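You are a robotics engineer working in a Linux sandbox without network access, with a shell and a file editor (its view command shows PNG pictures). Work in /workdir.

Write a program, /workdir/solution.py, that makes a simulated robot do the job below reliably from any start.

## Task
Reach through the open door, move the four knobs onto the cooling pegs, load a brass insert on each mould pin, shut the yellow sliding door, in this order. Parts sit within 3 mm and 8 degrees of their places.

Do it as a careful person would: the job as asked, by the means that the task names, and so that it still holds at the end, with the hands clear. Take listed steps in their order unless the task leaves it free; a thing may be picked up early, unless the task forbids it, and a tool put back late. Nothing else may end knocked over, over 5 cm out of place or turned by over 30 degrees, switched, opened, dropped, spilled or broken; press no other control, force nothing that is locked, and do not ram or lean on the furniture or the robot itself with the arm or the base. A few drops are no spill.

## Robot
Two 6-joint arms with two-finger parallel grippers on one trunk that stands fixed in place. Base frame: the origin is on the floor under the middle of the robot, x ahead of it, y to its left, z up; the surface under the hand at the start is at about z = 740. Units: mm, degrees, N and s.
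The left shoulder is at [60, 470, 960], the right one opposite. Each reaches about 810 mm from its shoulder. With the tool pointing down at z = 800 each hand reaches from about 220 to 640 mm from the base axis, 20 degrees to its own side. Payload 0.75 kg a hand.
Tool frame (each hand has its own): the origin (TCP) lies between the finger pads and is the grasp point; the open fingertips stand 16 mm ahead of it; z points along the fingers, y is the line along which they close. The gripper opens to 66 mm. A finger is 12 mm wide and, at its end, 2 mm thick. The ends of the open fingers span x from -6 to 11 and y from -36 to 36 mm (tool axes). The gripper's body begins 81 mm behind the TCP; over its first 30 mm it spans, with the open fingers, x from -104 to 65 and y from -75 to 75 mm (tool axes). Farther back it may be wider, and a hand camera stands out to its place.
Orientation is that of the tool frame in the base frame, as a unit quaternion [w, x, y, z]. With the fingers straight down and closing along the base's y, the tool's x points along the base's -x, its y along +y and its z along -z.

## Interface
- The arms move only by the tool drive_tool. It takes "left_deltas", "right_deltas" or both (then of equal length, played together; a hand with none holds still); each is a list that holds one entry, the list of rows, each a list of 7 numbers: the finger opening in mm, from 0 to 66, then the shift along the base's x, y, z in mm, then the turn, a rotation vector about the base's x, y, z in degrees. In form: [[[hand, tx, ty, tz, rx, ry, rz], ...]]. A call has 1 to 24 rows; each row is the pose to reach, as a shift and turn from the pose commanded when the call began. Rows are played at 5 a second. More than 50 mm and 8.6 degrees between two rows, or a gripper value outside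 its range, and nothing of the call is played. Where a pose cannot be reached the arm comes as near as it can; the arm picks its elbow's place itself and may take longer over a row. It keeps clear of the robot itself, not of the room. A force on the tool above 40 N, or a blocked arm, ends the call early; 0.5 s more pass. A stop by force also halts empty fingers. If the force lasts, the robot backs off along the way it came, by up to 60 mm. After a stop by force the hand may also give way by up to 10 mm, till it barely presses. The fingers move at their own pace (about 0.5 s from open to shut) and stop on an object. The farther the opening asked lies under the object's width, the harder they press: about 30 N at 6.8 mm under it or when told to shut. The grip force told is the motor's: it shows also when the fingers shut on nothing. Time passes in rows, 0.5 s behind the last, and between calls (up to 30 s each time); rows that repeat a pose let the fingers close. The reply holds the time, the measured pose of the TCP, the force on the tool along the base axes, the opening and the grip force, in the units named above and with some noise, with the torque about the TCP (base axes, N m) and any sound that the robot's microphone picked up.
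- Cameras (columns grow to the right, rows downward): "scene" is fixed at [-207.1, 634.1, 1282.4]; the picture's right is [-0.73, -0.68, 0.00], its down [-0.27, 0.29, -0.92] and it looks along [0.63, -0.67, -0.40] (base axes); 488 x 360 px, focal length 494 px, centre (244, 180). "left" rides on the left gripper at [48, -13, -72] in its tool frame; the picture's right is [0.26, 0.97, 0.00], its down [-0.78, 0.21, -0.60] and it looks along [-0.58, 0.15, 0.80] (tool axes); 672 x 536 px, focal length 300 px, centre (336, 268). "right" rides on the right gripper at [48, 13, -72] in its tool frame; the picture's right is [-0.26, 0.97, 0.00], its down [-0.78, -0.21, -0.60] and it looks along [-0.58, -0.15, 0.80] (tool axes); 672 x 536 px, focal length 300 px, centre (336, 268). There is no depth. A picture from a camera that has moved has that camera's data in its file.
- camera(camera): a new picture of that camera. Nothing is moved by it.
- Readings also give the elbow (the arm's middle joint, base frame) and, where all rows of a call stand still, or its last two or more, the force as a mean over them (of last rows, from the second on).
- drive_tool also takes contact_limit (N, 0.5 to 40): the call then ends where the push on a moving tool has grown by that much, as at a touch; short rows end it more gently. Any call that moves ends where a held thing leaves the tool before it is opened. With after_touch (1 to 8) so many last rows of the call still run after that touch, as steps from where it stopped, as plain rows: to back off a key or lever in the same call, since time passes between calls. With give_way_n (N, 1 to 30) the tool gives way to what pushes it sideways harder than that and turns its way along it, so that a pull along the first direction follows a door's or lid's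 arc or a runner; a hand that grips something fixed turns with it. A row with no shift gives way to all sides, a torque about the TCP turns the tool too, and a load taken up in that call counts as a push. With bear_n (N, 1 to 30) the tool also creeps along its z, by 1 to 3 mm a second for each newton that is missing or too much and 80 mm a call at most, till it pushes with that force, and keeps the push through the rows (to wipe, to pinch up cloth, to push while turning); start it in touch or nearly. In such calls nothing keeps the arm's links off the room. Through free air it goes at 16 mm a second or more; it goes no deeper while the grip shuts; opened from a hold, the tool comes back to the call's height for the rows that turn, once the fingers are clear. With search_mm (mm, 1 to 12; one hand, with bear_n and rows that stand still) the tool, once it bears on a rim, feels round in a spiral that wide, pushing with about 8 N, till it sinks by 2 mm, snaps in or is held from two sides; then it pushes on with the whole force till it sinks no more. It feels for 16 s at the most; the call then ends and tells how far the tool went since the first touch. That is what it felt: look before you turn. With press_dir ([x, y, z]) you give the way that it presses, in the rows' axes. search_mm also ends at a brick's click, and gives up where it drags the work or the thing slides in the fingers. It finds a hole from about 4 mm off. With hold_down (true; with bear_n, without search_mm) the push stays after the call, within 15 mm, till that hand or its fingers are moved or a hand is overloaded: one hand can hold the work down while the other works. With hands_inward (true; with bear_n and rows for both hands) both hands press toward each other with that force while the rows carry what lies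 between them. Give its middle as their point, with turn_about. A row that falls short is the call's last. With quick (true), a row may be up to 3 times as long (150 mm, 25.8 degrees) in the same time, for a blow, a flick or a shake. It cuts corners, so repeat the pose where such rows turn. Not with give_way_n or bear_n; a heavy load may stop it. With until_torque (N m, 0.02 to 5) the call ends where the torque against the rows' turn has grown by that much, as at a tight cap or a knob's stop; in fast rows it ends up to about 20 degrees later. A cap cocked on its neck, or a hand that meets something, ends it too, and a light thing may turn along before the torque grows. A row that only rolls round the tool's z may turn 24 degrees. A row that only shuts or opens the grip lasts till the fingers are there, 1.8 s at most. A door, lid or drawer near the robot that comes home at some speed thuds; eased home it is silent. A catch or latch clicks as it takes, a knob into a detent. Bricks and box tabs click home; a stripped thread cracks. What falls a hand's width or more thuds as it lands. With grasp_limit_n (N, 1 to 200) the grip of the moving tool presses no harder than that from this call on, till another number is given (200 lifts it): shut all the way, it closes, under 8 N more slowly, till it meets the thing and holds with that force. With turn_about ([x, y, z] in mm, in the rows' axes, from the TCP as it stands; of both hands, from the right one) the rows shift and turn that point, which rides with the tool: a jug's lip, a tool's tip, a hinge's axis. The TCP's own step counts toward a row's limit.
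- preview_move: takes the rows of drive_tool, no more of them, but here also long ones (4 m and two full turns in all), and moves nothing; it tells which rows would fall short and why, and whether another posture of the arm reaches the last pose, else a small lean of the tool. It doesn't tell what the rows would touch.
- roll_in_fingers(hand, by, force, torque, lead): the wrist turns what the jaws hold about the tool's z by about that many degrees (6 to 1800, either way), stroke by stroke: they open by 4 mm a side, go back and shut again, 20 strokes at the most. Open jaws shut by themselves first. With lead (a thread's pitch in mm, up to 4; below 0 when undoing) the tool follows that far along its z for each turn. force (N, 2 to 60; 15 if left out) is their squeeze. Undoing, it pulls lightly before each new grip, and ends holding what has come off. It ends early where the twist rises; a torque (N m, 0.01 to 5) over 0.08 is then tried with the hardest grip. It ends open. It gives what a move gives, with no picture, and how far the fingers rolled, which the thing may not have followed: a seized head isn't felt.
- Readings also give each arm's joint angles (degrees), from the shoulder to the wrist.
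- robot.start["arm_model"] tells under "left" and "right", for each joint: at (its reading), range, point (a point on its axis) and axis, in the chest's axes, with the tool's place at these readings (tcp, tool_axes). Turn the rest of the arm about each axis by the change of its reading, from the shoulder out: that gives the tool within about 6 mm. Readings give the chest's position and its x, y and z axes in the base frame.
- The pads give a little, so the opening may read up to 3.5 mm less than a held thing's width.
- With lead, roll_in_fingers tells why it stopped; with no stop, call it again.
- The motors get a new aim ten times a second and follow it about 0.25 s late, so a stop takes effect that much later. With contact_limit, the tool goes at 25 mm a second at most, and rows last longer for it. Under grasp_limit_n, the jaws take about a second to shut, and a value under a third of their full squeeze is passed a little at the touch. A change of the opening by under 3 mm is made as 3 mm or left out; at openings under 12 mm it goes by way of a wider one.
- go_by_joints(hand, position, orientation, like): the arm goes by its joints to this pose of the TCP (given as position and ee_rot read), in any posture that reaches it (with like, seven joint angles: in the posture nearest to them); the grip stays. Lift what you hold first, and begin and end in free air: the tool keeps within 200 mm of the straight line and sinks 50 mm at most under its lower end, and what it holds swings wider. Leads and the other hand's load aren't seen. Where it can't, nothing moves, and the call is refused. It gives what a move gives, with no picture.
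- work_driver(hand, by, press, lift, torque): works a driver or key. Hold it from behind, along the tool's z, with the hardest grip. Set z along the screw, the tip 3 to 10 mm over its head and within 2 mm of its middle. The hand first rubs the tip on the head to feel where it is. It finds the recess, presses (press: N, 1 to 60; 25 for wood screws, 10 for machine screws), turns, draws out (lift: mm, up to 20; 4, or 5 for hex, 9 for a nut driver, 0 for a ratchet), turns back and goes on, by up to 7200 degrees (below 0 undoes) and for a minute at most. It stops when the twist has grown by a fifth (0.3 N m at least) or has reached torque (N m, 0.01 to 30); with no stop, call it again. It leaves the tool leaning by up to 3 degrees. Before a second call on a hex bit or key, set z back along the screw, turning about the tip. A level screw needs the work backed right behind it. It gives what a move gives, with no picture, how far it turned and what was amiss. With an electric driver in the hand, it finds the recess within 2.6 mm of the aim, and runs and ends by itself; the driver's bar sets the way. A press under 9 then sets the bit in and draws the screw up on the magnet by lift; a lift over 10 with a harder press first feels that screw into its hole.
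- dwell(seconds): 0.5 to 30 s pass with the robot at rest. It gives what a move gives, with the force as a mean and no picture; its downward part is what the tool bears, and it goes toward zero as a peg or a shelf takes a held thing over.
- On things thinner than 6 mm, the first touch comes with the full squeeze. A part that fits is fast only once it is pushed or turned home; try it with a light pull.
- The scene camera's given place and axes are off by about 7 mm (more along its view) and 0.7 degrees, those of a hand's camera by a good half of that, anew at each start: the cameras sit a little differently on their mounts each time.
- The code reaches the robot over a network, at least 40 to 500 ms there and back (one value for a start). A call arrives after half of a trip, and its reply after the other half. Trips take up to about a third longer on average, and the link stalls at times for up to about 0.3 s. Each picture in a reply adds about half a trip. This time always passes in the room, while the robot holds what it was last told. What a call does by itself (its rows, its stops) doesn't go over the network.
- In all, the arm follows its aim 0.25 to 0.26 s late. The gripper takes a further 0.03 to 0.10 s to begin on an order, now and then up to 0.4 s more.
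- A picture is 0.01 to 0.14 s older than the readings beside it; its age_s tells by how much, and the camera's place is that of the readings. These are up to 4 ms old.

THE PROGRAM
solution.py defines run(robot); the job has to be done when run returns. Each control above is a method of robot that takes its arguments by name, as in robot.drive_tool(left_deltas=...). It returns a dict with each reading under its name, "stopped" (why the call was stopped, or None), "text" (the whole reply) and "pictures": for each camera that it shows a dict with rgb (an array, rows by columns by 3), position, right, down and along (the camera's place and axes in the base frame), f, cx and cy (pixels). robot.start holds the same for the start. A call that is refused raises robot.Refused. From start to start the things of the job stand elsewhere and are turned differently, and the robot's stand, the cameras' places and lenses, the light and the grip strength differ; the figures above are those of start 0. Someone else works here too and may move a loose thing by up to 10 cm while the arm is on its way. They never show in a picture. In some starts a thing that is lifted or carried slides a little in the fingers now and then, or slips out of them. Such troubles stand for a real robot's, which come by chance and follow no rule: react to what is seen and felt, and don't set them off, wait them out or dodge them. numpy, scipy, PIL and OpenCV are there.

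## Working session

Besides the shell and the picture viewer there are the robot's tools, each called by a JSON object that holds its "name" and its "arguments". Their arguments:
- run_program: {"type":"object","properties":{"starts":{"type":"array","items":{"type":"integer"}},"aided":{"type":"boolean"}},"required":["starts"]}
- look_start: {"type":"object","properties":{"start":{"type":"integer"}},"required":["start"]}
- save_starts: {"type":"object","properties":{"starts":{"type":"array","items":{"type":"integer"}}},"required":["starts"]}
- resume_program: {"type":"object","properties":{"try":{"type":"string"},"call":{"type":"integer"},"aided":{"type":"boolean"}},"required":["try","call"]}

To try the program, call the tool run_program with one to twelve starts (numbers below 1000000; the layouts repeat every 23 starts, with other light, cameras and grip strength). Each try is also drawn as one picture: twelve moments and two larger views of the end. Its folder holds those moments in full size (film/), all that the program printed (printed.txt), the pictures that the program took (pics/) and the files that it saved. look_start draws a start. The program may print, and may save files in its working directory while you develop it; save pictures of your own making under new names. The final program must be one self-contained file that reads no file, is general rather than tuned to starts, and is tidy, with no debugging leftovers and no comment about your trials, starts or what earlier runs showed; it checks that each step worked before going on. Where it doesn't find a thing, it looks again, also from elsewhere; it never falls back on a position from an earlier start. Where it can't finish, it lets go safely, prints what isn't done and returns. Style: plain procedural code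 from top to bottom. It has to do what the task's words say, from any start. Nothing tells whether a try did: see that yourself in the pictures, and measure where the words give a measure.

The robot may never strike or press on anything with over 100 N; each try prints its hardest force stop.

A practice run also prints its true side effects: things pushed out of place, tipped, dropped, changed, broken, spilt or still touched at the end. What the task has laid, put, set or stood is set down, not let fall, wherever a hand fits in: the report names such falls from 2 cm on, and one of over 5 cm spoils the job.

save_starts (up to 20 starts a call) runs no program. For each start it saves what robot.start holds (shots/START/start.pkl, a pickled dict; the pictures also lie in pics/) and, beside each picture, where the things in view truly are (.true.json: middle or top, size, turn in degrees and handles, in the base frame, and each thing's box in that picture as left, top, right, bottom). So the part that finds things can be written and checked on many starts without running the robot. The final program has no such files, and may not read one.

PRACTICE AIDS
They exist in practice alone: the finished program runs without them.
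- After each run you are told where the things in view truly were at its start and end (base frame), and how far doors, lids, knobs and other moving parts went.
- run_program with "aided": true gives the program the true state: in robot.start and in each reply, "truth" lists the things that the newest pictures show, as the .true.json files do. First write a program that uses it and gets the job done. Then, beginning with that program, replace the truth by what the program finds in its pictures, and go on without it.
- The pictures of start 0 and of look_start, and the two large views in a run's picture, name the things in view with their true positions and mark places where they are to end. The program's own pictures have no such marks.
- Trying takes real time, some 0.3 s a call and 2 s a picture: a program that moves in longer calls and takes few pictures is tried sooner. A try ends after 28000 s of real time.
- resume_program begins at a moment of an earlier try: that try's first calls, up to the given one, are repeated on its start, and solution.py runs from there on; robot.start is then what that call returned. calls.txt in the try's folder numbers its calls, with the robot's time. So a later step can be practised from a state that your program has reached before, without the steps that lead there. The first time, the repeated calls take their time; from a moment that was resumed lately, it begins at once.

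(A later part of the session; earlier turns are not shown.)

```bash
cd /workdir && cat src/p3.py
```

```text
# ---------------------------------------------------------------------------------------------
# Room for the arm, and paths
# ---------------------------------------------------------------------------------------------
def hand_spheres(arm, gap):
    """Centres (tool frame) and radii of spheres that cover the hand and what it holds."""
    spheres = [(x, side * (gap / 2 + y), z, 0.04 * (16.5 - z))
               for z, back, front, inner, outer in FINGER_SECTIONS for side in (-1, 1)
               for x in (back, (back + front) / 2, front) for y in (inner, outer)]
    spheres += [*BODY_SPHERES, (55, 15 * arm.side, -80, 19)]
    if arm.held:
        centre, axis = arm.grip
        spheres += [(*point, 0) for r, h in arm.held.kind.rings
                    for point in circle(centre + h * axis, axis, r, 10)]
    spheres = np.array(spheres, float)
    return spheres[:, :3], spheres[:, 3]


def arm_cones(world, arm):
    elbow, wrist, position, _ = chain(arm, true_joints(world, arm))
    return [((a + b) / 2, unit(b - a), np.linalg.norm(b - a) / 2 + 25, radius, radius)
            for a, b, radius in ((arm.shoulder, elbow, 50), (elbow, wrist, 50), (wrist, position, 110))]


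def other_arm(world, arm):
    return world.arms[arm is world.arms[0]]


def clearance(arm, obstacles, joints, gap):
    """The least distance of the arm from the obstacles at each of these sets of joint angles."""
    centres, radii = hand_spheres(arm, gap)
    radii = np.append(radii, [38] * 4 + [48])
    room = []
    for batch in np.split(joints, range(40, len(joints), 40)):
        elbow, wrist, position, axes = chain(arm, batch)
        points = np.concatenate([position[:, None] + centres @ axes.transpose(0, 2, 1),
                                 np.linspace(wrist, elbow, 6, axis=1)[:, 1:]], axis=1)
        room.append((distance_to(obstacles, points) - radii).min(1))
    return np.concatenate(room)


def reachable(joints):
    return np.all((joints > JOINT_LOW) & (joints < JOINT_HIGH), axis=-1)


def posture_cost(joints):
    """Low for postures far from a straight elbow, a straight wrist and a twisted hand."""
    return ((np.maximum(90 - joints[..., 2], 0) / 32) ** 2 + np.maximum(35 - joints[..., 4], 0) / 10
            + np.maximum(joints[..., 4] - 100, 0) / 15 + np.log1p((joints[..., 3] / 70) ** 2)
            + np.log1p((joints[..., 5] / 80) ** 2))


def way(start, end):
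    """About how far the parts of the hand travel between two sets of joint angles."""
    return np.linalg.norm((end - start) * [9, 9, 7, 3, 4, 2], axis=-1)


def hand_marks(arm, joints):
    """Where the TCP and the hand's farthest corner are."""
    positions, attitudes = forward(arm, joints)
    return np.stack([positions, positions + attitudes @ [-100.0, 0.0, -110.0]], axis=-2)


def waypoints(world, arm, ends):
    """Joint angles drawn by chance round the ends of a move and between them, mostly farther back
    and higher. Some keep the hand's attitude and some the wrist's joints."""
    draw = world.random
    between = ends[0] + np.clip(draw.uniform(-0.6, 1.6, (400, 1)), 0, 1) * (ends[1] - ends[0])
    positions, attitudes = forward(arm, between)
    size = draw.uniform(0.2, 1, (400, 1)) * np.linspace(0.8, 1.6, 400)[:, None]
    nodes = inverse(arm, positions + size * draw.uniform((-170, -120, -20), (30, 120, 170), (400, 3)),
                    rotation(size * draw.normal(0, 10, (400, 3))) @ attitudes)
    nodes[::2, 3:] = between[::2, 3:] + size[::2] * draw.normal(0, 15, (200, 3))
    return nodes[reachable(nodes)]


def in_steps(start, end, step):
    return np.linspace(start, end, 2 + int(way(start, end) / step))[1:]


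def free_steps(clear, start, end):
    """The steps from start straight toward end as far as they are clear, and whether all are."""
    steps = in_steps(start, end, 10.0)
    for first in range(0, len(steps), 12):
        good = clear(steps[first:first + 12])
        if not good.all():
            return steps[:first + np.argmin(good)], False
    return steps, True


def grow_route(clear, ends, nodes):
    """Grow routes from both ends toward the nodes and toward each other. Returns the first whole
    route, or None."""
    trees = [[ends[:1]], [ends[1:]]]
    for turn, aim in enumerate(nodes):
        grown = {}
        for side in (turn % 2, 1 - turn % 2):
            tips = np.array([route[-1] for route in trees[side]])
            route = trees[side][np.argmin(way(tips, aim))]
            steps, whole = free_steps(clear, route[-1], aim)
            if whole and grown:
                grown[side] = route
                return np.vstack([grown[0], grown[1][::-1]])
            if len(steps) < 3:
                break
            aim = steps[-1 if whole else -2]
            grown[side] = np.vstack([route, aim])
            trees[side].append(grown[side])
    return None


def straightened(clear, route):
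    """The route with its corners cut, seen from its last point."""
    stops = np.vstack([route[:1], *(in_steps(a, b, 70.0) for a, b in zip(route, route[1:]))])
    kept = [len(stops) - 1]
    while kept[-1]:
        kept.append(next(k for k in range(kept[-1])
                         if k == kept[-1] - 1 or free_steps(clear, stops[kept[-1]], stops[k])[1]))
    return stops[kept]


def find_path(world, arm, goal):
    """Joint angles to pass through so that the arm keeps clear of everything."""
    obstacles = solids(world, extra=arm_cones(world, other_arm(world, arm)))
    gap = max(arm.gap, arm.opening)
    ends = np.array([true_joints(world, arm), goal])
    room_at_ends, marks_at_ends = clearance(arm, obstacles, ends, gap), hand_marks(arm, ends)

    def clear(joints):
        gone = np.linalg.norm(hand_marks(arm, joints)[:, None] - marks_at_ends, axis=-1).max(-1)
        needed = np.min(room_at_ends - 1.5 + gone * margin / 180, axis=1)
        return clearance(arm, obstacles, joints, gap) >= np.minimum(needed, margin)

    for margin in (22.0, 15.0, 9.0):
        if free_steps(clear, *ends)[1]:
            return ends[1:]
        nodes = waypoints(world, arm, ends)
        route = grow_route(clear, ends, nodes[clear(nodes)])
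        if route is not None:
            return straightened(clear, straightened(clear, route))[1:]
    raise Setback(f"the {arm.name} arm finds no free path")


# ---------------------------------------------------------------------------------------------
# Moving. A joint only follows once its command leads it by its play, so the commands do.
# ---------------------------------------------------------------------------------------------
def play(world, arm, commands, **options):
    """Send commanded joint angles as rows. Returns why the arm was stopped, or None."""
    start, start_axes = forward(arm, arm.command)
    positions, attitudes = forward(arm, np.asarray(commands))
    rows = np.column_stack([np.full(len(positions), arm.opening), positions - start,
                            rotation_vector(attitudes @ start_axes.T)])
    before = arm.q
    try:
        reply = world.robot.drive_tool(**{arm.name + "_deltas": [rows.tolist()]}, **options)
    except world.robot.Refused as refusal:
        raise Setback(f"a move of the {arm.name} arm was refused: {refusal}") from refusal
    for each in world.arms:
        take_reading(each, reply)
    fell_short = "out of reach" in reply["text"]
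    arm.command = arm.q.copy() if reply["stopped"] or fell_short else np.array(commands[-1])
    world.clicked |= "click" in reply["text"]
    world.leaning = "leant on" in reply["text"]
    loosen_arm(world, arm, way(before, arm.q))
    carry_along(world, arm)
    if fell_short and way(arm.q, commands[-1]) > 20:
        return "it does not reach"
    return reply["stopped"]


def carry_along(world, arm):
    if arm.held:
        position, axes = tool_pose(world, arm)
        arm.held.centre, arm.held.axis = position + axes @ arm.grip[0], axes @ arm.grip[1]


def joint_play(arm):
    """Half of each joint's dead band; the shoulder's grows with the load."""
    reach = np.linalg.norm((forward(arm, arm.q)[0] - arm.shoulder)[:2])
    return PLAY + [0, 0.0009 * reach, 0, 0, 0, 0]


def short_steps(arm, commands):
    """The commands after the first, with more put between those too far apart for a row."""
    positions, attitudes = forward(arm, commands)
    shifts = np.linalg.norm(np.diff(positions, axis=0), axis=1)
    turns = np.linalg.norm(rotation_vector(attitudes[1:] @ attitudes[:-1].transpose(0, 2, 1)), axis=1)
    return np.concatenate([np.linspace(start, end, 2 + int(max(shift / 45, turn / 7.5)))[1:]
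                           for start, end, shift, turn in zip(commands, commands[1:], shifts, turns)])


def follow(world, arm, changes):
    """Take the joints through these changes, one a row."""
    start, half_play, was_leaning = arm.q, joint_play(arm), world.leaning
    lead, last, commands = arm.command - start, np.zeros(6), []
    for change in changes:
        turning = np.abs(change - last) > 0.025
        ahead = np.sign(change - last)
        lead = np.where(turning, ahead * np.maximum(half_play, ahead * lead), lead)
        last = np.where(turning, change, last)
        commands.append(start + change + lead)
    commands = short_steps(arm, np.array([arm.command, *commands, commands[-1]]))
    for batch in np.array_split(commands, 1 + (len(commands) - 1) // 22):
        stopped = play(world, arm, batch)
        if arm.held and arm.gap < arm.held.kind.gaps[0]:
            raise Setback(f"the {arm.held.kind.name} slipped out of the fingers")
        if stopped:
            raise Setback(f"the {arm.name} arm was stopped: {stopped}")
        if world.leaning and not was_leaning:
            raise Setback(f"the {arm.name} arm touches something")
    moved = arm.q - start
    free = (np.abs(moved) > 0.12) & (np.sign(lead) * (last - moved) < 0.6 * np.abs(last) + 0.1)
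    arm.command = np.where(free, arm.q + np.sign(lead) * half_play, arm.command)


def go(world, arm, goal, pace=28.0):
    """Move straight in the joints to these true angles, by about pace mm a row."""
    change = goal - true_joints(world, arm)
    steps = np.array([0.5] + [1.0] * int(way(0, change) / pace) + [0.5])
    follow(world, arm, np.outer(np.cumsum(steps) / steps.sum(), change))


def nudge(world, arm, shift):
    """Shift the TCP a little, with the wrist's joints left as they are."""
    joints = true_joints(world, arm)
    positions = forward(arm, joints + np.vstack([np.zeros(6), 0.01 * np.eye(6)[:3]]))[0]
    joints[:3] += 0.85 * np.linalg.solve((positions[1:] - positions[0]).T / 0.01, shift)
    go(world, arm, joints, pace=4.0)


def glide(world, arm, position, axes, pace=7.0):
    """Move the TCP straight to a pose nearby, by about pace mm a row."""
    start, start_axes = tool_pose(world, arm)
    turn = rotation_vector(axes @ start_axes.T)
    count = 2 + int((np.linalg.norm(position - start) + 3 * np.linalg.norm(turn)) / pace)
    share = np.linspace(0, 1, count + 1)[1:, None]
    joints = inverse(arm, start + share * (position - start), rotation(share * turn) @ start_axes)
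    if not np.all((joints > JOINT_LOW - 7) & (joints < JOINT_HIGH + 7)):
        raise Setback(f"the {arm.name} arm does not reach")
    follow(world, arm, joints - true_joints(world, arm))


def lift(world, arm, rise):
    position, axes = tool_pose(world, arm)
    glide(world, arm, position + rise * UP, axes)


def strain(arm):
    """How far the command leads the TCP beyond what the joints' play explains."""
    lead, half_play = arm.command - arm.q, joint_play(arm)
    return forward(arm, arm.q + lead - np.clip(lead, -half_play, half_play))[0] - forward(arm, arm.q)[0]


def relax(world, arm):
    """Take back whatever the command leads the joints by, so that the hand no longer presses."""
    play(world, arm, np.linspace(arm.command, arm.q, 5)[1:])


def set_fingers(world, arm, opening):
    arm.opening = opening
    play(world, arm, [arm.command] * 3)


def travel(world, arm, position, axes, opening):
    """Go to a pose on a free path, with the other arm out of the way. The fingers close to this
    opening on the way, or open to it there."""
    idle = other_arm(world, arm)
    if not idle.parked:
        park(world, idle)
    arm.parked, arm.opening = False, min(arm.opening, opening)
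    take_path(world, arm, inverse(arm, position, axes))
    if arm.opening < opening:
        set_fingers(world, arm, opening)


def take_path(world, arm, goal):
    for joints in find_path(world, arm, goal):
        go(world, arm, joints)


def park(world, arm):
    position = arm.shoulder + [150, 60 * arm.side, 20]
    take_path(world, arm, inverse(arm, position, hand_attitude(20 * arm.side, 0)))
    arm.parked = True


def take_view(world, arm):
    view = new_view(arm, world.robot.camera(camera=arm.name)["pictures"][arm.name])
    arm.q = view.q
    carry_along(world, arm)
    return view


def look(world, arm):
    view = take_view(world, arm)
    study(world, view)
    return view
```

```bash
cd /workdir && cat src/p4.py; cat dev/dbg.py; cat dev/lv.py dev/sv.py dev/ed.py
```

```text
# ---------------------------------------------------------------------------------------------
# Choosing what to do next. A job is its cost, the arm, the part, the attitude of the grip, the
# part's end that is to be the top, and the target (frame and foot) where it is to stand.
# ---------------------------------------------------------------------------------------------
NO_JOB = (np.inf,)


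def cheapest(options):
    return min(options, key=lambda option: option[0], default=NO_JOB)


def room_cost(room):
    return (np.maximum(7 - room, 0) / 1.5) ** 2


def way_out(attitudes, slant):
    """How the hand moves for each mm that it rises from a grip: with a slant, it also draws back."""
    return UP - slant * attitudes[..., 2] * [1, 1, 0]


def pose_costs(world, arm, obstacles, positions, attitudes, gap, rises=RISES, slant=0.0):
    """What it costs to come down to each of these poses: infinite where the arm doesn't reach or
    has no room. After setbacks the costs vary by chance, so that other ways are tried."""
    joints = np.array([inverse(arm, positions + rise * way_out(attitudes, slant), attitudes) for rise in rises])
    good = reachable(joints).all(0) & (np.ptp(joints, axis=0).max(-1) < 45)
    room = np.full(good.shape, np.inf)
    for level in joints:
        if good.any():
            room[good] = np.minimum(room[good], clearance(arm, obstacles, level[good], gap))
            good &= room > max(1.0 - 0.5 * world.setbacks, -2.0)
    costs = posture_cost(joints[0]) + room_cost(room)
    costs += 0.7 * min(world.setbacks, 4) * world.random.random(costs.shape)
    return np.where(good, costs, np.inf)


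def plain_fingers(kind):
    """How the fingers go round a part: the extra cost of that, their opening, the point between
    them and the extra height at which they take it, and the way in."""
    return SimpleNamespace(cost=0.0, opening=kind.opening, pad=GRIP_POINT, rise=0.0, slack=2.0,
                           rises=RISES, slant=0.0)


def finger_sets(world, part):
    """The ways for the fingers to go round a part. In a tight place they open less and take it
    near its top with their very tips; unless it is on a pin, they come and go at a slant."""
    on_pin = distance_to(solids(world, [part]), part.centre) < 5
    return [plain_fingers(part.kind),
            *(SimpleNamespace(cost=6.0 + rise, opening=2 * part.kind.radius + 7, pad=TIP_POINT, rise=rise,
                              slack=1.0, rises=(1.5, *RISES[1:]), slant=0.0 if on_pin else SLANT)
              for rise in (3.5, 7.0) if standing(part))]


def attitude_costs(world, arm, obstacles, point, fingers, yaws=YAWS):
    """What it costs to bring the fingers down on a point, for each yaw and lean."""
    attitudes = hand_attitude(yaws[:, None], LEANS)
    costs = pose_costs(world, arm, obstacles, point + fingers.rise * UP - attitudes @ fingers.pad,
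                       attitudes, fingers.opening, fingers.rises, fingers.slant)
    return costs + fingers.cost + ((LEANS - 12) / 25) ** 2


def stand_costs(world, arm, kind, foot, without=()):
    """The least cost, for each lean, of holding a part that stands at this foot."""
    point = foot + UP * (kind.half + kind.grip_at)
    return attitude_costs(world, arm, solids(world, without), point, plain_fingers(kind)).min(0)


def at_lean(costs, lean):
    return costs[LEANS == lean].min(initial=np.inf)


def raising_costs(world, kind, foot):
    """For each yaw, the cost of standing up a part that lies at this foot with its top that way."""
    quarter, half = np.sum(LEANS < LEANS[0] + 90), len(YAWS) // 2
    costs = []
    for arm in world.arms:
        table = attitude_costs(world, arm, solids(world), foot + UP * kind.radius, plain_fingers(kind))
        costs += [(table[:, :-quarter] + table.min(0)[quarter:]).min(1),
                  np.roll((table[:, quarter:] + table.min(0)[:-quarter]).min(1), half)]
    costs = np.min(costs, axis=0)
    return np.minimum(costs, np.roll(costs, half)) if kind.reversible else costs


def standing(part):
    return part.axis[2] > 0.9


def lying(part):
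    return abs(part.axis[2]) < 0.9


def heading_of(axis):
    return np.degrees(np.arctan2(axis[..., 1], axis[..., 0]))


def grip_point(part, top):
    """Where the fingers take a part of which this end is to be the top."""
    return part.centre + part.kind.grip_at * top + 1.5 * lying(part) * UP


def grips(world, arm, part):
    """The ways to take a part: cost, attitude, the end that is to be the top, and the lean with
    which the hand holds it upright. A lying part can also be taken by its ends, to be shifted."""
    if lying(part):
        tilt = 5 * round(angle_between(part.axis, UP) / 5)
        yaws, extra = heading_of(part.axis) + SKEWS, (SKEWS[:, None] / 8) ** 2
        choices = [(end * part.axis, yaws + 90 - 90 * side, end * side * tilt)
                   for end in ((1, -1) if part.kind.reversible else (1,)) for side in (1, -1)]
        choices += [(part.axis, yaws + 90 * side, np.inf) for side in (1, -1)]
    elif standing(part):
        choices, extra = [(part.axis, YAWS, 0)], 0.0
    else:
        choices, extra = [(part.axis, YAWS, np.inf)], 20.0 * (np.abs(LEANS) < 40)
    ring = circle(np.zeros(3), UP, part.kind.radius + 5)
    off_ledges = -unit(ring[floor_under(world, part.centre + ring) > part.centre[2] - 4].sum(0))
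    obstacles, ways = solids(world, [part]), []
    for top, yaws, turn in choices:
        costs = np.full((len(yaws), len(LEANS)), np.inf)
        for fingers in finger_sets(world, part):
            if fingers.cost < costs.min():
                point = grip_point(part, top) + fingers.slack * off_ledges
                costs = np.minimum(costs, attitude_costs(world, arm, obstacles, point, fingers, yaws))
        ways += [(column.min(), hand_attitude(yaws[column.argmin()], lean), top, lean + turn)
                 for lean, column in zip(LEANS, (costs + extra).T) if np.isfinite(column.min())]
    return ways


def seated_on(world, part):
    """The index of the pin that a part sits on as it should, or None."""
    offsets = part.centre - UP * part.kind.half - pin_places(world, part.kind.goal)
    index = int(np.argmin(np.linalg.norm(offsets, axis=1)))
    return index if standing(part) and np.linalg.norm(offsets[index]) < 5.5 else None


def door_aside(world):
    return bool(door_gap(world) < DOOR_TRAVEL / 2)


def behind_door(world, part):
    """Whether a part lies beside the machine where the open door bars the way to it."""
    x, y, _ = in_machine(world, part.centre)
    return x > BOXES["sill"][1][0] - 4 and y > BOXES["bed"][2][1]


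def loose_parts(world, kind):
    """The parts that are off their pins and are to be moved while the door stands as it does."""
    return [part for part in parts_of(world, kind)
            if seated_on(world, part) is None and behind_door(world, part) == door_aside(world)]


def parts_near(world, kind, foot, gap):
    """The parts that leave less than this gap to one of a kind that stands at this foot."""
    return [part for part in world.parts if not among(part, [arm.held for arm in world.arms])
            and np.linalg.norm((part.centre - foot)[:2]) < part.kind.radius + kind.radius + gap]


def open_pins(world, kind):
    """The pins, each as frame and foot, that are free for a part of this kind."""
    return [(kind.goal, foot) for foot in PINS[kind.goal] if not (kind is INSERT and door_aside(world))
            and not parts_near(world, kind, placed(world.state, kind.goal, foot), 5)]


def free_spots(world, kind):
    """Places on the table, each as frame and foot, where a part can be set down for a while."""
    return [("machine", foot) for foot in SPOTS
            if not parts_near(world, kind, placed(world.state, "machine", foot), 24)]


def direct_job(world, kind):
    """The next part that one arm can take straight to a pin, when all are shared out best."""
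    parts, pins = loose_parts(world, kind), open_pins(world, kind)
    jobs = [[NO_JOB] * len(pins) for _ in parts]
    for arm in world.arms:
        stands = [stand_costs(world, arm, kind, placed(world.state, *pin)) for pin in pins]
        for row, part in zip(jobs, parts):
            for (cost, attitude, top, lean), k in product(grips(world, arm, part), range(len(pins))):
                total = cost + at_lean(stands[k], lean) + 0.15 * arm.parked
                row[k] = cheapest([row[k], (total, arm, part, attitude, top, pins[k])])
    costs = np.array([[min(job[0], 40) for job in row] for row in jobs]).reshape(len(parts), len(pins))
    return cheapest(jobs[i][k] for i, k in zip(*linear_sum_assignment(costs)))


def staging_job(world, part):
    """The best way to set a part down on a free spot: upright and within reach of an arm that can
    take it on to a pin or, failing that, in whatever way it can rest."""
    kind = part.kind
    ways = [(arm, *grip) for arm in world.arms for grip in grips(world, arm, part)]
    jobs = [(cost + ROUGH, arm, part, attitude, top, None) for arm, cost, attitude, top, _ in ways]
    pins = open_pins(world, kind) or [(kind.goal, foot) for foot in PINS[kind.goal]]
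    gone = [*world.parts, *DOOR_BOXES * door_aside(world)]
    onward = {arm.name: np.min([stand_costs(world, arm, kind, placed(world.state, *pin), gone)
                                for pin in pins], axis=0) for arm in world.arms}
    for spot in free_spots(world, kind) if ways else ():
        stands = {arm.name: stand_costs(world, arm, kind, placed(world.state, *spot)) for arm in world.arms}
        later = min(np.min(stands[name] + onward[name]) for name in HANDS)
        jobs += [(cost + at_lean(stands[arm.name], lean) + later, arm, part, attitude, top, spot)
                 for arm, cost, attitude, top, lean in ways]
    return cheapest(jobs)


def next_job(world, kind):
    """The next move toward having all parts of a kind on their pins."""
    job = cheapest(staging_job(world, part) for foot in pin_places(world, kind.goal)
                   for part in parts_near(world, kind, foot, 8) if part.kind is not kind)
    if job[0] == np.inf:
        job = direct_job(world, kind)
        if job[0] > DEAR * (1 + world.detours):
            awkward = [job[2]] if job[0] < np.inf else loose_parts(world, kind)
            job = cheapest([job, *(staging_job(world, part) for part in awkward)])
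    return job


import pickle, time, traceback
DBG = dict(views=[], steps=[], notes=[], t0=time.time(), calls=0, truth=None)
np.set_printoptions(precision=1, suppress=True, linewidth=170)
import builtins
OUT = []
def print(*a):
    OUT.append(' '.join(str(x) for x in a))
    if not OUT[-1].startswith('[') or 'stopped' in OUT[-1] and 'sank' not in OUT[-1] or 'out of reach' in OUT[-1]: builtins.print((f"[{DBG['calls']}] " * (OUT[-1][0] != '[') + OUT[-1])[:1500 if 'Trace' in OUT[-1] else 130])
def NOTE(*a):
    print(f"[{DBG['calls']}]", *[round(float(x), 1) if isinstance(x, (float, np.floating)) else x for x in a])
def TRACE(world, arm, before, reply):
    DBG['steps'].append((DBG['calls'], arm.name, before, arm.q.copy(), arm.command.copy(), arm.gap, arm.force, reply['stopped'], reply['time_s']))
    extra = [l for l in reply['text'].split('\n') if not l.startswith(('left', 'right', 'time_s', 'chest', 'stops so far', 'head pan')) or 'stopped' in l or 'out of reach' in l]
    if extra: print(f"[{DBG['calls']}]   ", ' | '.join(extra).replace(', approached as far as the arm can','')[:300])
def TRUE(world, part):
    th = DBG['truth'] or []
    door = [t for t in th if 'door' in t['name']]
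    th = [t for t in th if part.kind.name in t['name']]
    if not th or not door: return ()
    if 'off' not in DBG: DBG['off'] = np.array(door[0]['centre'][:2]) + [81, -383.4]
    c = part.centre + np.append(DBG['off'] - world.state[24:26], 0)
    t = min(th, key=lambda t: np.linalg.norm(t['centre'] - c))
    return 'ERR', c - t['centre'], 'tilt', round(angle_between(part.axis, UP)), t.get('tilt')
LOG = []
def SEEN(world, view):
    fits = [(w, f.kind.name, g, f.centre, f.axis, f.score, f.shown, None) for w, g, f in LOG]; LOG.clear()
    DBG['views'].append(dict(call=DBG['calls'], arm=view.arm.name, q=view.q, gap=view.gap, f=view.f, centre=view.centre, jpg=cv2.imencode('.png', view.raw)[1],
        state=world.state.copy(), cov=world.cov.copy(), support=view.support, mounts=[a.mount for a in world.arms], fits=fits, truth=DBG['truth'],
        parts=[(p.kind.name, p.centre.copy(), p.axis.copy(), among(p, [a.held for a in world.arms])) for p in world.parts], grip=view.arm.grip if view.arm.held else None))
    h = view.arm.held
    print(f"[{DBG['calls']}] view {len(DBG['views'])-1} {view.arm.name}", ' '.join(f'{a}/{b}' for a, b in view.support.values()), 'K%d I%d' % (len(parts_of(world, KNOB)), len(parts_of(world, INSERT))),
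          *(('held', view.arm.grip[0], np.round(np.degrees(np.arctan2(view.arm.grip[1][0], -view.arm.grip[1][2])), 1), np.round(np.degrees(view.arm.grip[1][1]), 1), 'score %.2f shown %.2f' % (h.score, h.shown), *TRUE(world, h)) if h else ()))
def wrap(name, before=None, after=None, always=None):
    f = globals()[name]
    def g(*a, **k):
        if before: before(*a)
        try: r = f(*a, **k)
        finally:
            if always: always(*a)
        if after: after(r, *a)
        return r
    globals()[name] = g
def top(name):
    f = globals()[name]
    def g(world, *a):
        if sys._getframe(1).f_code.co_name in ('move_parts', 'shut_door'): SNAP(world)
        return f(world, *a)
    globals()[name] = g
import sys
wrap('study', always=SEEN)
wrap('best_fit', after=lambda f, w, v, o, kind, near, axes: LOG.append(('check' if sys._getframe(2).f_code.co_name == 'check_part' else 'find', near, f)))
wrap('measure_held', after=lambda r, w, v: LOG.append(('held', v.arm.held.centre, v.arm.held)))
wrap('play', before=lambda w, arm, c: DBG.update(before=arm.q), after=lambda r, w, arm, c: TRACE(w, arm, DBG['before'], DBG['reply']))
wrap('next_job', after=lambda j, w, k: j[0] < np.inf and NOTE('job', j[0], j[1].name, j[2].kind.name, j[2].centre, j[2].axis, j[5], j[3][:, 2]))
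wrap('roomy_grip', after=lambda r, w, arm, part, *a: NOTE('grip', r[0].opening, r[1] - part.centre))
wrap('reach_round', always=lambda w, arm, point, f, al: NOTE('at grip', point - tool_pose(w, arm)[0] - tool_pose(w, arm)[1] @ f.pad, arm.force))
wrap('set_fingers', after=lambda r, w, arm, o: o == 0 and NOTE('gap', arm.gap))
wrap('choose_target', after=lambda r, *a: NOTE('put', r[0], r[2], r[1][:, 2]))
wrap('lower', after=lambda r, w, arm, t, *a: NOTE('lower', held_miss(w, arm, t), strain(arm), arm.force))
wrap('door_job', after=lambda r, w, g: NOTE('door', r[0].name, r[1][:, 2], r[2], door_gap(w)))
wrap('push_door', after=lambda r, w, arm, g: NOTE('slid', door_gap(w), arm.force, arm.gap, w.clicked))
wrap('move_door', after=lambda r, w, g: NOTE('door seen', r, door_gap(w)))
wrap('look_again', before=lambda w, parts: parts and NOTE('look again', *[p.centre for p in parts]))
wrap('search', before=lambda w: NOTE('search', [k.name for k in missing(w)]))
def SNAP(world):
    import copy
    parts = [dict({k: v for k, v in vars(p).items() if k not in ('view', 'debug')}, kind=p.kind.name) for p in world.parts]
    arms = [dict(vars(a), held=next((i for i, p in enumerate(world.parts) if p is a.held), None)) for a in world.arms]
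    rest = {k: v for k, v in vars(world).items() if k not in ('robot', 'arms', 'parts', 'turn_of')}
    DBG.setdefault('snaps', {})[DBG['calls']] = copy.deepcopy((parts, arms, rest, world.turn_of.name))
def UNSNAP(snap, robot):
    kinds = dict(knob=KNOB, insert=INSERT)
    parts = [SimpleNamespace(**dict(p, kind=kinds[p['kind']], view=None)) for p in snap[0]]
    arms = [SimpleNamespace(**dict(a, held=None if a['held'] is None else parts[a['held']])) for a in snap[1]]
    rest = dict(snap[2]); rest.setdefault("lost", {"knob"} if rest.pop("knob_lost", 0) else set())
    return SimpleNamespace(robot=robot, parts=parts, arms=arms, turn_of=kinds[snap[3]], **rest)
_new_view, _run = new_view, run
def new_view(arm, picture):
    v = _new_view(arm, picture); v.raw = np.asarray(picture['rgb'])[..., :3].astype(np.uint8); return v
_put = put
def put(world, arm, wanted):
    name = arm.held.kind.name; DBG[name] = DBG.get(name, 0) + 1
    if 'rng' not in DBG:
        DBG['rng'] = np.random.default_rng(int(np.asarray(DBG['start']['pictures']['left']['rgb'], float).sum()) + DROPS[2])
        DBG['when'] = dict(knob=DBG['rng'].choice(range(1, 5), DROPS[0], False), insert=DBG['rng'].choice(range(1, 5), DROPS[1], False))
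    DBG['drop'] = DBG[name] in DBG['when'][name]
    try: _put(world, arm, wanted)
    finally: DBG['drop'] = False
for name in ('put', 'next_job', 'search', 'confirm', 'move_door'): top(name)
class Counting:
    def __init__(s, r): s.r = r; s.start = r.start; s.Refused = r.Refused
    def __getattr__(s, n):
        def f(**k):
            if n == 'drive_tool' and DBG.get('drop'):
                rows = [v for kk, v in k.items() if 'deltas' in kk][0][0]
                if len(rows) >= 7 and rows[0][0] == 0 and (DBG['rng'].random() < 0.6):
                    j = DBG['rng'].integers(1, len(rows) - 4); DBG['drop'] = False
                    for row in rows[j:j + 2]: row[0] = 66
                    print('practice drop in row', j, 'of', len(rows))
            r = DBG['reply'] = getattr(s.r, n)(**k); DBG['calls'] += 1
            if n == 'camera': DBG['truth'] = r.get('truth')
            return r
        return f
def run(robot):
    DBG['start'] = robot.start
    try:
        if RESUME:
            global new_world, find_machine, move_parts
            old = pickle.load(open(RESUME[0], 'rb')); DBG['calls'] = RESUME[1]; DBG['start'] = old['start']
            w = UNSNAP(old['snaps'][RESUME[1]], Counting(robot)); first = w.turn_of
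            new_world = lambda r: w; find_machine = lambda w: None; _mp = move_parts
            move_parts = lambda w, kind: None if (kind is KNOB and first is INSERT) or RESUME[2:] else _mp(w, kind)
        _run(Counting(robot))
    except Exception: print(traceback.format_exc())
    print('real', round(time.time() - DBG['t0']), 'cpu', round(time.process_time()))
    open('log.txt', 'w').write('\n'.join(OUT) + '\n')
    DBG.pop('reply', 0); pickle.dump(DBG, open('dbg.pkl', 'wb'))
# logged views as live objects
from off import *
from sv import load
def live(D,i,w=None):
    v=D['views'][i]
    if w is None: w=new_world(SimpleNamespace(start=D['start']))
    w.state=v['state'].copy(); w.cov=v['cov'].copy(); arm=w.arms[v['arm']=='right']; arm.q=v['q']; arm.gap=v['gap']
    raw=cv2.imdecode(v['jpg'],1)
    view=SimpleNamespace(arm=arm,q=v['q'],gap=v['gap'],f=v['f'],centre=v['centre'],rgb=cv2.GaussianBlur(raw.astype(np.float32),(0,0),0.7))
    w.parts=[]
    for a in w.arms: a.held=None
    for k,c,ax,h in v['parts']:
        p=SimpleNamespace(kind=KNOB if k=='knob' else INSERT,centre=c.copy(),axis=ax.copy(),doubt=0,distance=np.inf,view=None); w.parts.append(p)
        if h and v['grip'] is not None: arm.held=p; arm.grip=v['grip']
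    set_camera(w,view); view.likeness={kind.name: likeness(view, kind) for kind in (KNOB, INSERT)}; view.grain=grain_of(view)
    return w,view,v
def truths(w,v,name):
    th=v['truth'] or []; door=[t for t in th if 'door' in t['name']]
    return [(np.array(t['centre'],float),t) for t in th if name in t['name']]
# show views of a run with fits:  sv.py RUN v1 v2 ... [-c crop] 
import sys,glob,pickle,numpy as np,cv2
from geo import sheet,draw
np.set_printoptions(precision=1,suppress=True,linewidth=170)
def load(run):
    r,_,s=str(run).partition(':'); d=sorted(glob.glob(f'/workdir/runs/{int(r):03d}_'+(f'start{s}' if s else '*')))[-1]; return pickle.load(open(d+'/dbg.pkl','rb'))
def pic(D,i,s=1,marks=True):
    v=D['views'][i]
    raw=cv2.imdecode(v['jpg'],1)
    im=cv2.resize(np.clip(255*(raw/255)**.8,0,255).astype(np.uint8),None,fx=s,fy=s,interpolation=cv2.INTER_CUBIC)
    if marks:
        import lv
        w,view,_=lv.live(D,i); P=np.concatenate([m[2] for m in lv.landmarks(w.state,view.camera)]); P=P[lv.in_picture(view,P)]; P=P[lv.in_sight(view.camera.position,lv.in_the_way(w,view),P)]
        for p in lv.project(view.camera,P)*s: cv2.circle(im,(int(p[0]),int(p[1])),1,(0,255,0),-1)
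        for wh,k,g,c,a,sc,sh,_ in v['fits']:
            if wh=='find' and sc<0.45: continue
            for o in lv.part_outlines(view.camera,lv.KNOB if k=='knob' else lv.INSERT,c,a):
                for p in lv.project(view.camera,o[1])*s: cv2.circle(im,(int(p[0]),int(p[1])),1,(255,0,255),-1)
    return im
if __name__=='__main__':
    D=load(sys.argv[1]); a=sys.argv[2:]; marks='-n' not in a; a=[x for x in a if x!='-n']
    ids=[int(x) for x in a]
    for i in ids:
        v=D['views'][i]; print(i,'call',v['call'],v['arm'],'gap',v['gap'],'state',v['state'][12*(v['arm']=='right'):][:12],v['state'][24:])
        for w,k,g,c,ax,sc,sh,_ in v['fits']:
            if w!='find' or sc>0.45: print('    ',w,k,g,'->',c,np.round(ax,2).tolist(),'%.2f %.2f'%(sc,sh))
        if v['truth']:
            for t in v['truth']: print('      T',t.get('name'),t.get('centre'),t.get('tilt'),t.get('yaw')) if isinstance(t,dict) else print(t)
    n=len(ids); sheet([pic(D,i,marks=marks) for i in ids],'sv.png',cols=2 if n<=4 else 3,scale=1 if n<=6 else .75)
def sub(f, a, b, n=1):
    f='/workdir/src/'+f; p=open(f).read(); assert p.count(a)==n, (f, a, p.count(a)); open(f,'w').write(p.replace(a,b))
```

```bash
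cd /workdir/dev && grep -n "view 1[01][0-9] \|Setback\|job" ../runs/030_start125*/log.txt | sed -n 1,140p | cut -c1-190 | tail -90; python3 sv.py 30:125 112 113 114 115 | cut -c1-200
```

```text
20:Setback: not all inserts were found.
21:[57] job 1.5 right knob [ 440.1 -103.1  849. ] [ 0. -0.  1.] ('cooling', (-193.0, -155.0, 752.0)) [ 0.1  0.  -1. ]
36:[88] job 2.3 right knob [437.8 -15.7 849.1] [0. 0. 1.] ('cooling', (-193.0, -225.0, 752.0)) [ 0.2  0.3 -0.9]
51:[123] job 2.4 right knob [501.  -78.2 849. ] [-0.  0.  1.] ('cooling', (-193.0, -85.0, 752.0)) [ 0.   0.3 -1. ]
66:[162] job 4.8 right knob [520.9 -14.4 849.1] [-0. -0.  1.] ('cooling', (-193.0, -295.0, 752.0)) [ 0.3  0.3 -0.9]
77:Setback: the knob slipped out of the fingers.
92:Setback: not all inserts were found.
93:[220] job 4.3 right knob [493.3 -69.2 849. ] [-0.  0.  1.] ('cooling', (-193.0, -295.0, 752.0)) [ 0.3  0.3 -0.9]
109:[263] job 0.3 right insert [ 346.1 -120.   749. ] [-0. -0.  1.] ('mould', (-42.2, -43.6, 835.0)) [ 0.2  0.1 -1. ]
124:[299] job 1.3 right insert [285.3 -64.6 749. ] [-0. -0.  1.] ('mould', (-42.2, 43.6, 835.0)) [ 0.1  0.2 -1. ]
136:Setback: the insert slipped out of the fingers.
151:Setback: not all inserts were found.
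152:[357] job 2.8 right insert [369.7 -14.5 749. ] [-0. -0.  1.] ('mould', (-42.2, 43.6, 835.0)) [ 0.3  0.  -0.9]
163:Setback: the insert slipped out of the fingers.
176:[415] view 100 left 21/45 0/0 0/0 0/0 81/81 K4 I2
177:[418] view 101 right 0/0 0/0 23/23 0/0 0/0 K4 I2
178:Setback: not all inserts were found.
179:[419] job 1.8 right insert [319.2 -71.9 749. ] [-0. -0.  1.] ('mould', (-42.2, 43.6, 835.0)) [ 0.1  0.2 -1. ]
181:[422] view 102 right 88/135 8/15 11/12 5/5 76/76 K4 I2
184:[428] view 103 right 66/107 2/7 12/12 0/0 71/71 K4 I2
187:[433] view 104 right 52/62 5/5 11/11 7/8 26/26 K4 I2 held [ 1.8 -0.1 10.9] -11.9 -0.1 score 1.13 shown 1.00 ERR [-1.1 -0.9  0.8] tilt 1 180
189:[436] view 105 right 64/74 146/151 0/0 23/31 15/15 K4 I2 held [ 1.6 -0.2 11.2] -11.9 0.0 score 1.29 shown 1.00 ERR [-0.6 -0.3  0.3] tilt 0 179
190:[438] view 106 right 67/71 118/126 0/0 25/27 8/8 K4 I2 held [ 0.9 -0.3 11.9] -12.4 -0.0 score 1.30 shown 1.00 ERR [-0.8  0.2  0. ] tilt 1 178
192:[447] view 107 right 60/62 76/83 0/0 13/14 0/0 K4 I2 held [ 1.  -0.3 12.1] -12.1 0.0 score 1.16 shown 1.00 ERR [-0.8 -0.4 -0.4] tilt 2 178
193:[450] view 108 right 86/88 124/132 0/0 32/38 0/0 K4 I2
195:[454] view 109 right 35/49 32/32 0/0 0/0 64/65 K4 I2
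198:[471] view 110 right 70/72 0/0 0/0 0/0 102/104 K4 I2
199:[475] view 111 right 198/228 0/0 21/22 0/0 76/87 K4 I2
202:[480] view 112 left 96/116 2/2 0/0 75/94 25/33 K4 I4
203:[480] job 24.1 left insert [418.8 206.4 749. ] [0. 0. 1.] ('machine', (-205, 10.0, 740.0)) [-0.5 -0.3 -0.8]
205:[482] view 113 left 70/76 0/0 0/0 43/66 16/21 K4 I4
207:[487] view 114 left 188/255 0/0 0/0 0/0 40/45 K4 I5
208:Setback: the insert is not where it was.
209:[488] job 7.6 left insert [410.1 208.2 763. ] [0. 0. 1.] ('machine', (-205, 10.0, 740.0)) [ 0.1 -0.2 -1. ]
211:[492] view 115 left 51/60 0/0 0/0 35/61 18/21 K4 I5
213:[497] view 116 left 194/265 0/0 0/0 0/0 41/51 K4 I6
214:Setback: the insert is not where it was.
215:[498] job 6.1 left insert [410.5 208.  763. ] [0. 0. 1.] ('machine', (-205, 10.0, 740.0)) [ 0.1 -0.2 -1. ]
217:[502] view 117 left 30/38 0/0 0/0 34/58 5/22 K4 I6
219:[506] view 118 left 135/175 0/0 0/0 14/18 4/4 K4 I6
220:Setback: the insert is not where it was.
221:[507] job 22.7 left insert [427.6 163.1 749. ] [0. 0. 1.] ('machine', (-205, 10.0, 740.0)) [-0.2 -0.7 -0.7]
223:[510] view 119 left 36/80 0/0 0/0 69/112 12/15 K4 I6
236:[540] job 30.0 left insert [418.4 206.1 748.9] [-0.  0.  1.] ('machine', (-130.0, 100, 740.0)) [-0.7 -0.2 -0.7]
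241:Setback: the insert is not where it was.
242:[552] job 11.6 left insert [411.4 211.2 763. ] [0. 0. 1.] ('machine', (-130.0, 100, 740.0)) [ 0.1 -0.2 -1. ]
245:Setback: the insert lies otherwise than it seemed.
246:[556] job 29.5 left insert [418.7 207.5 749. ] [-0.  0.  1.] ('machine', (-130.0, 50, 740.0)) [-0.6 -0.2 -0.8]
251:Setback: the insert is not where it was.
252:[569] job 12.0 left insert [410.1 208.4 763. ] [0. 0. 1.] ('machine', (-130.0, 150, 740.0)) [ 0.1 -0.2 -1. ]
257:Setback: the insert is not where it was.
258:[579] job 12.0 left insert [410.3 208.2 763. ] [0. 0. 1.] ('machine', (-130.0, 150, 740.0)) [ 0.2 -0.2 -1. ]
263:Setback: the insert is not where it was.
264:[589] job 12.7 left insert [409.9 208.2 763. ] [0. 0. 1.] ('machine', (-130.0, 100, 740.0)) [ 0.2 -0.2 -1. ]
269:Setback: the insert is not where it was.
270:[600] job 11.0 left insert [410.  207.8 763. ] [0. 0. 1.] ('machine', (-130.0, 100, 740.0)) [-0.5 -0.3 -0.8]
275:Setback: the insert is not where it was.
276:[612] job 11.4 left insert [410.  208.2 763. ] [0. 0. 1.] ('machine', (-130.0, 150, 740.0)) [ 0.1 -0.2 -1. ]
281:Setback: the insert is not where it was.
112 call 480 left gap 66.1 state [-0.7 -0.  -0.2  1.7 -0.5  3.   2.9 -1.4 -2.6  0.1 -0.2 -0.3] [ 480.1  -60.1    0.4   -0.5   -0.1   -0.1   -0.4    0.2   -0.1    1.4   -0.1   -0.3   -0.7 -368.    -0.2
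     find insert [427.5 159.5 749. ] -> [428.4 161.7 748.9] [0.0, 0.0, 1.0] 1.30 1.00
     find insert [418.1 204.4 749. ] -> [418.8 206.4 749. ] [0.0, 0.0, 1.0] 1.09 1.00
     find insert [433.4 171.5 751.9] -> [428.5 161.9 749. ] [0.0, 0.0, 1.0] 1.35 1.00
     find insert [424.  216.5 751.9] -> [418.6 209.2 749. ] [-0.0, 0.0, 1.0] 0.50 0.87
      T fluted knob [282.0, -285.0, 766.0] 0 141.0
      T brass insert [425.0, 162.0, 749.0] 0 -56.0
      T fluted knob [282.0, -215.0, 766.0] 0 -59.0
      T brass insert [416.0, 207.0, 749.0] 0 -133.0
      T fluted knob [282.0, -355.0, 766.0] 0 180.0
      T brass insert [433.0, -103.0, 844.0] 0 -121.0
      T fluted knob [282.0, -145.0, 766.0] 0 -179.0
      T brass insert [433.0, -16.0, 844.0] 180 35.0
      T yellow sliding door [394.0, -44.0, 1003.0] None None
      T leaflet [542.0, -523.0, 873.0] 0 -76.0
113 call 482 left gap 22.8 state [-0.8 -0.  -0.3  1.7 -0.5  2.8  2.9 -1.4 -2.6  0.1 -0.2 -0.3] [ 480.2  -60.2    0.4   -0.5   -0.1   -0.1   -0.4    0.1   -0.1    1.1   -0.3   -0.3   -0.7 -367.8   -0.2
     check insert [418.9 206.3 749. ] -> [419.8 210.3 749. ] [0.0, 0.0, 1.0] 0.15 1.00
     check insert [418.9 206.3 749. ] -> [417.6 206.6 747.8] [0.85, 0.53, 0.0] 0.54 0.93
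     check insert [428.5 161.6 748.9] -> [428.4 162.1 748.9] [0.0, 0.0, 1.0] 1.31 1.00
     find insert [415.5 162.4 747.8] -> [422.6 159.8 747.8] [-0.1, 1.0, -0.0] 0.58 0.73
      T fluted knob [282.0, -285.0, 766.0] 0 141.0
      T brass insert [425.0, 162.0, 749.0] 0 -56.0
      T fluted knob [282.0, -215.0, 766.0] 0 -59.0
      T brass insert [416.0, 207.0, 749.0] 0 -133.0
      T fluted knob [282.0, -355.0, 766.0] 0 180.0
      T fluted knob [282.0, -145.0, 766.0] 0 -179.0
      T yellow sliding door [394.0, -44.0, 1003.0] None None
      T leaflet [542.0, -523.0, 873.0] 0 -76.0
114 call 487 left gap 65.7 state [-0.8 -0.   0.   1.8 -0.5  2.8  2.9 -1.4 -2.6  0.1 -0.2 -0.3] [ 480.2  -60.2    0.4   -0.5   -0.1   -0.1   -0.5    0.1   -0.1    1.2   -0.4   -0.3   -1.2 -368.7   -0.2
     check insert [418.9 206.3 749. ] -> [418.5 206.5 749. ] [0.0, 0.0, 1.0] 1.40 0.75
     check insert [428.4 162.1 748.9] -> [431.4 159.7 749. ] [0.0, 0.0, 1.0] 0.46 1.00
     check insert [428.4 162.1 748.9] -> [431.4 159.7 749. ] [-0.0, -0.0, 1.0] 0.46 1.00
     find insert [409.2 207.3 763. ] -> [410.1 208.2 763. ] [0.0, 0.0, 1.0] 0.94 1.00
     find insert [439.6 153.5 747.8] -> [434.3 157.6 747.8] [-0.79, 0.61, -0.0] 0.49 0.78
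     find insert [409.5 162.3 761.8] -> [401.9 157.3 763. ] [0.0, 0.0, 1.0] 0.82 0.48
      T fluted knob [282.0, -285.0, 766.0] 0 141.0
      T brass insert [425.0, 162.0, 749.0] 0 -56.0
      T fluted knob [282.0, -215.0, 766.0] 0 -59.0
      T brass insert [416.0, 207.0, 749.0] 0 -133.0
      T fluted knob [282.0, -355.0, 766.0] 0 180.0
      T fluted knob [282.0, -145.0, 766.0] 0 -179.0
      T yellow sliding door [394.0, -44.0, 1003.0] None None
      T leaflet [542.0, -523.0, 873.0] 0 -76.0
115 call 492 left gap 33.8 state [-0.8 -0.  -0.1  1.9 -0.6  2.8  2.9 -1.4 -2.6  0.1 -0.2 -0.3] [ 480.1  -60.2    0.4   -0.5   -0.1   -0.1   -0.5    0.1   -0.1    1.1   -0.4   -0.3   -1.2 -368.3   -0.2
     check insert [410.1 208.2 763. ] -> [414. 208. 749.] [0.0, 0.0, 1.0] 0.20 0.68
     check insert [410.1 208.2 763. ] -> [414. 208. 749.] [-0.0, -0.0, 1.0] 0.20 0.68
     check insert [428.4 162.1 748.9] -> [428.1 161.5 749. ] [0.0, 0.0, 1.0] 1.26 1.00
     check insert [418.5 206.5 749. ] -> [418.6 206.6 749. ] [0.0, -0.0, 1.0] 1.14 0.73
      T fluted knob [282.0, -285.0, 766.0] 0 141.0
      T brass insert [425.0, 162.0, 749.0] 0 -56.0
      T fluted knob [282.0, -215.0, 766.0] 0 -59.0
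      T brass insert [416.0, 207.0, 749.0] 0 -133.0
      T fluted knob [282.0, -355.0, 766.0] 0 180.0
      T fluted knob [282.0, -145.0, 766.0] 0 -179.0
      T yellow sliding door [394.0, -44.0, 1003.0] None None
      T leaflet [542.0, -523.0, 873.0] 0 -76.0
```

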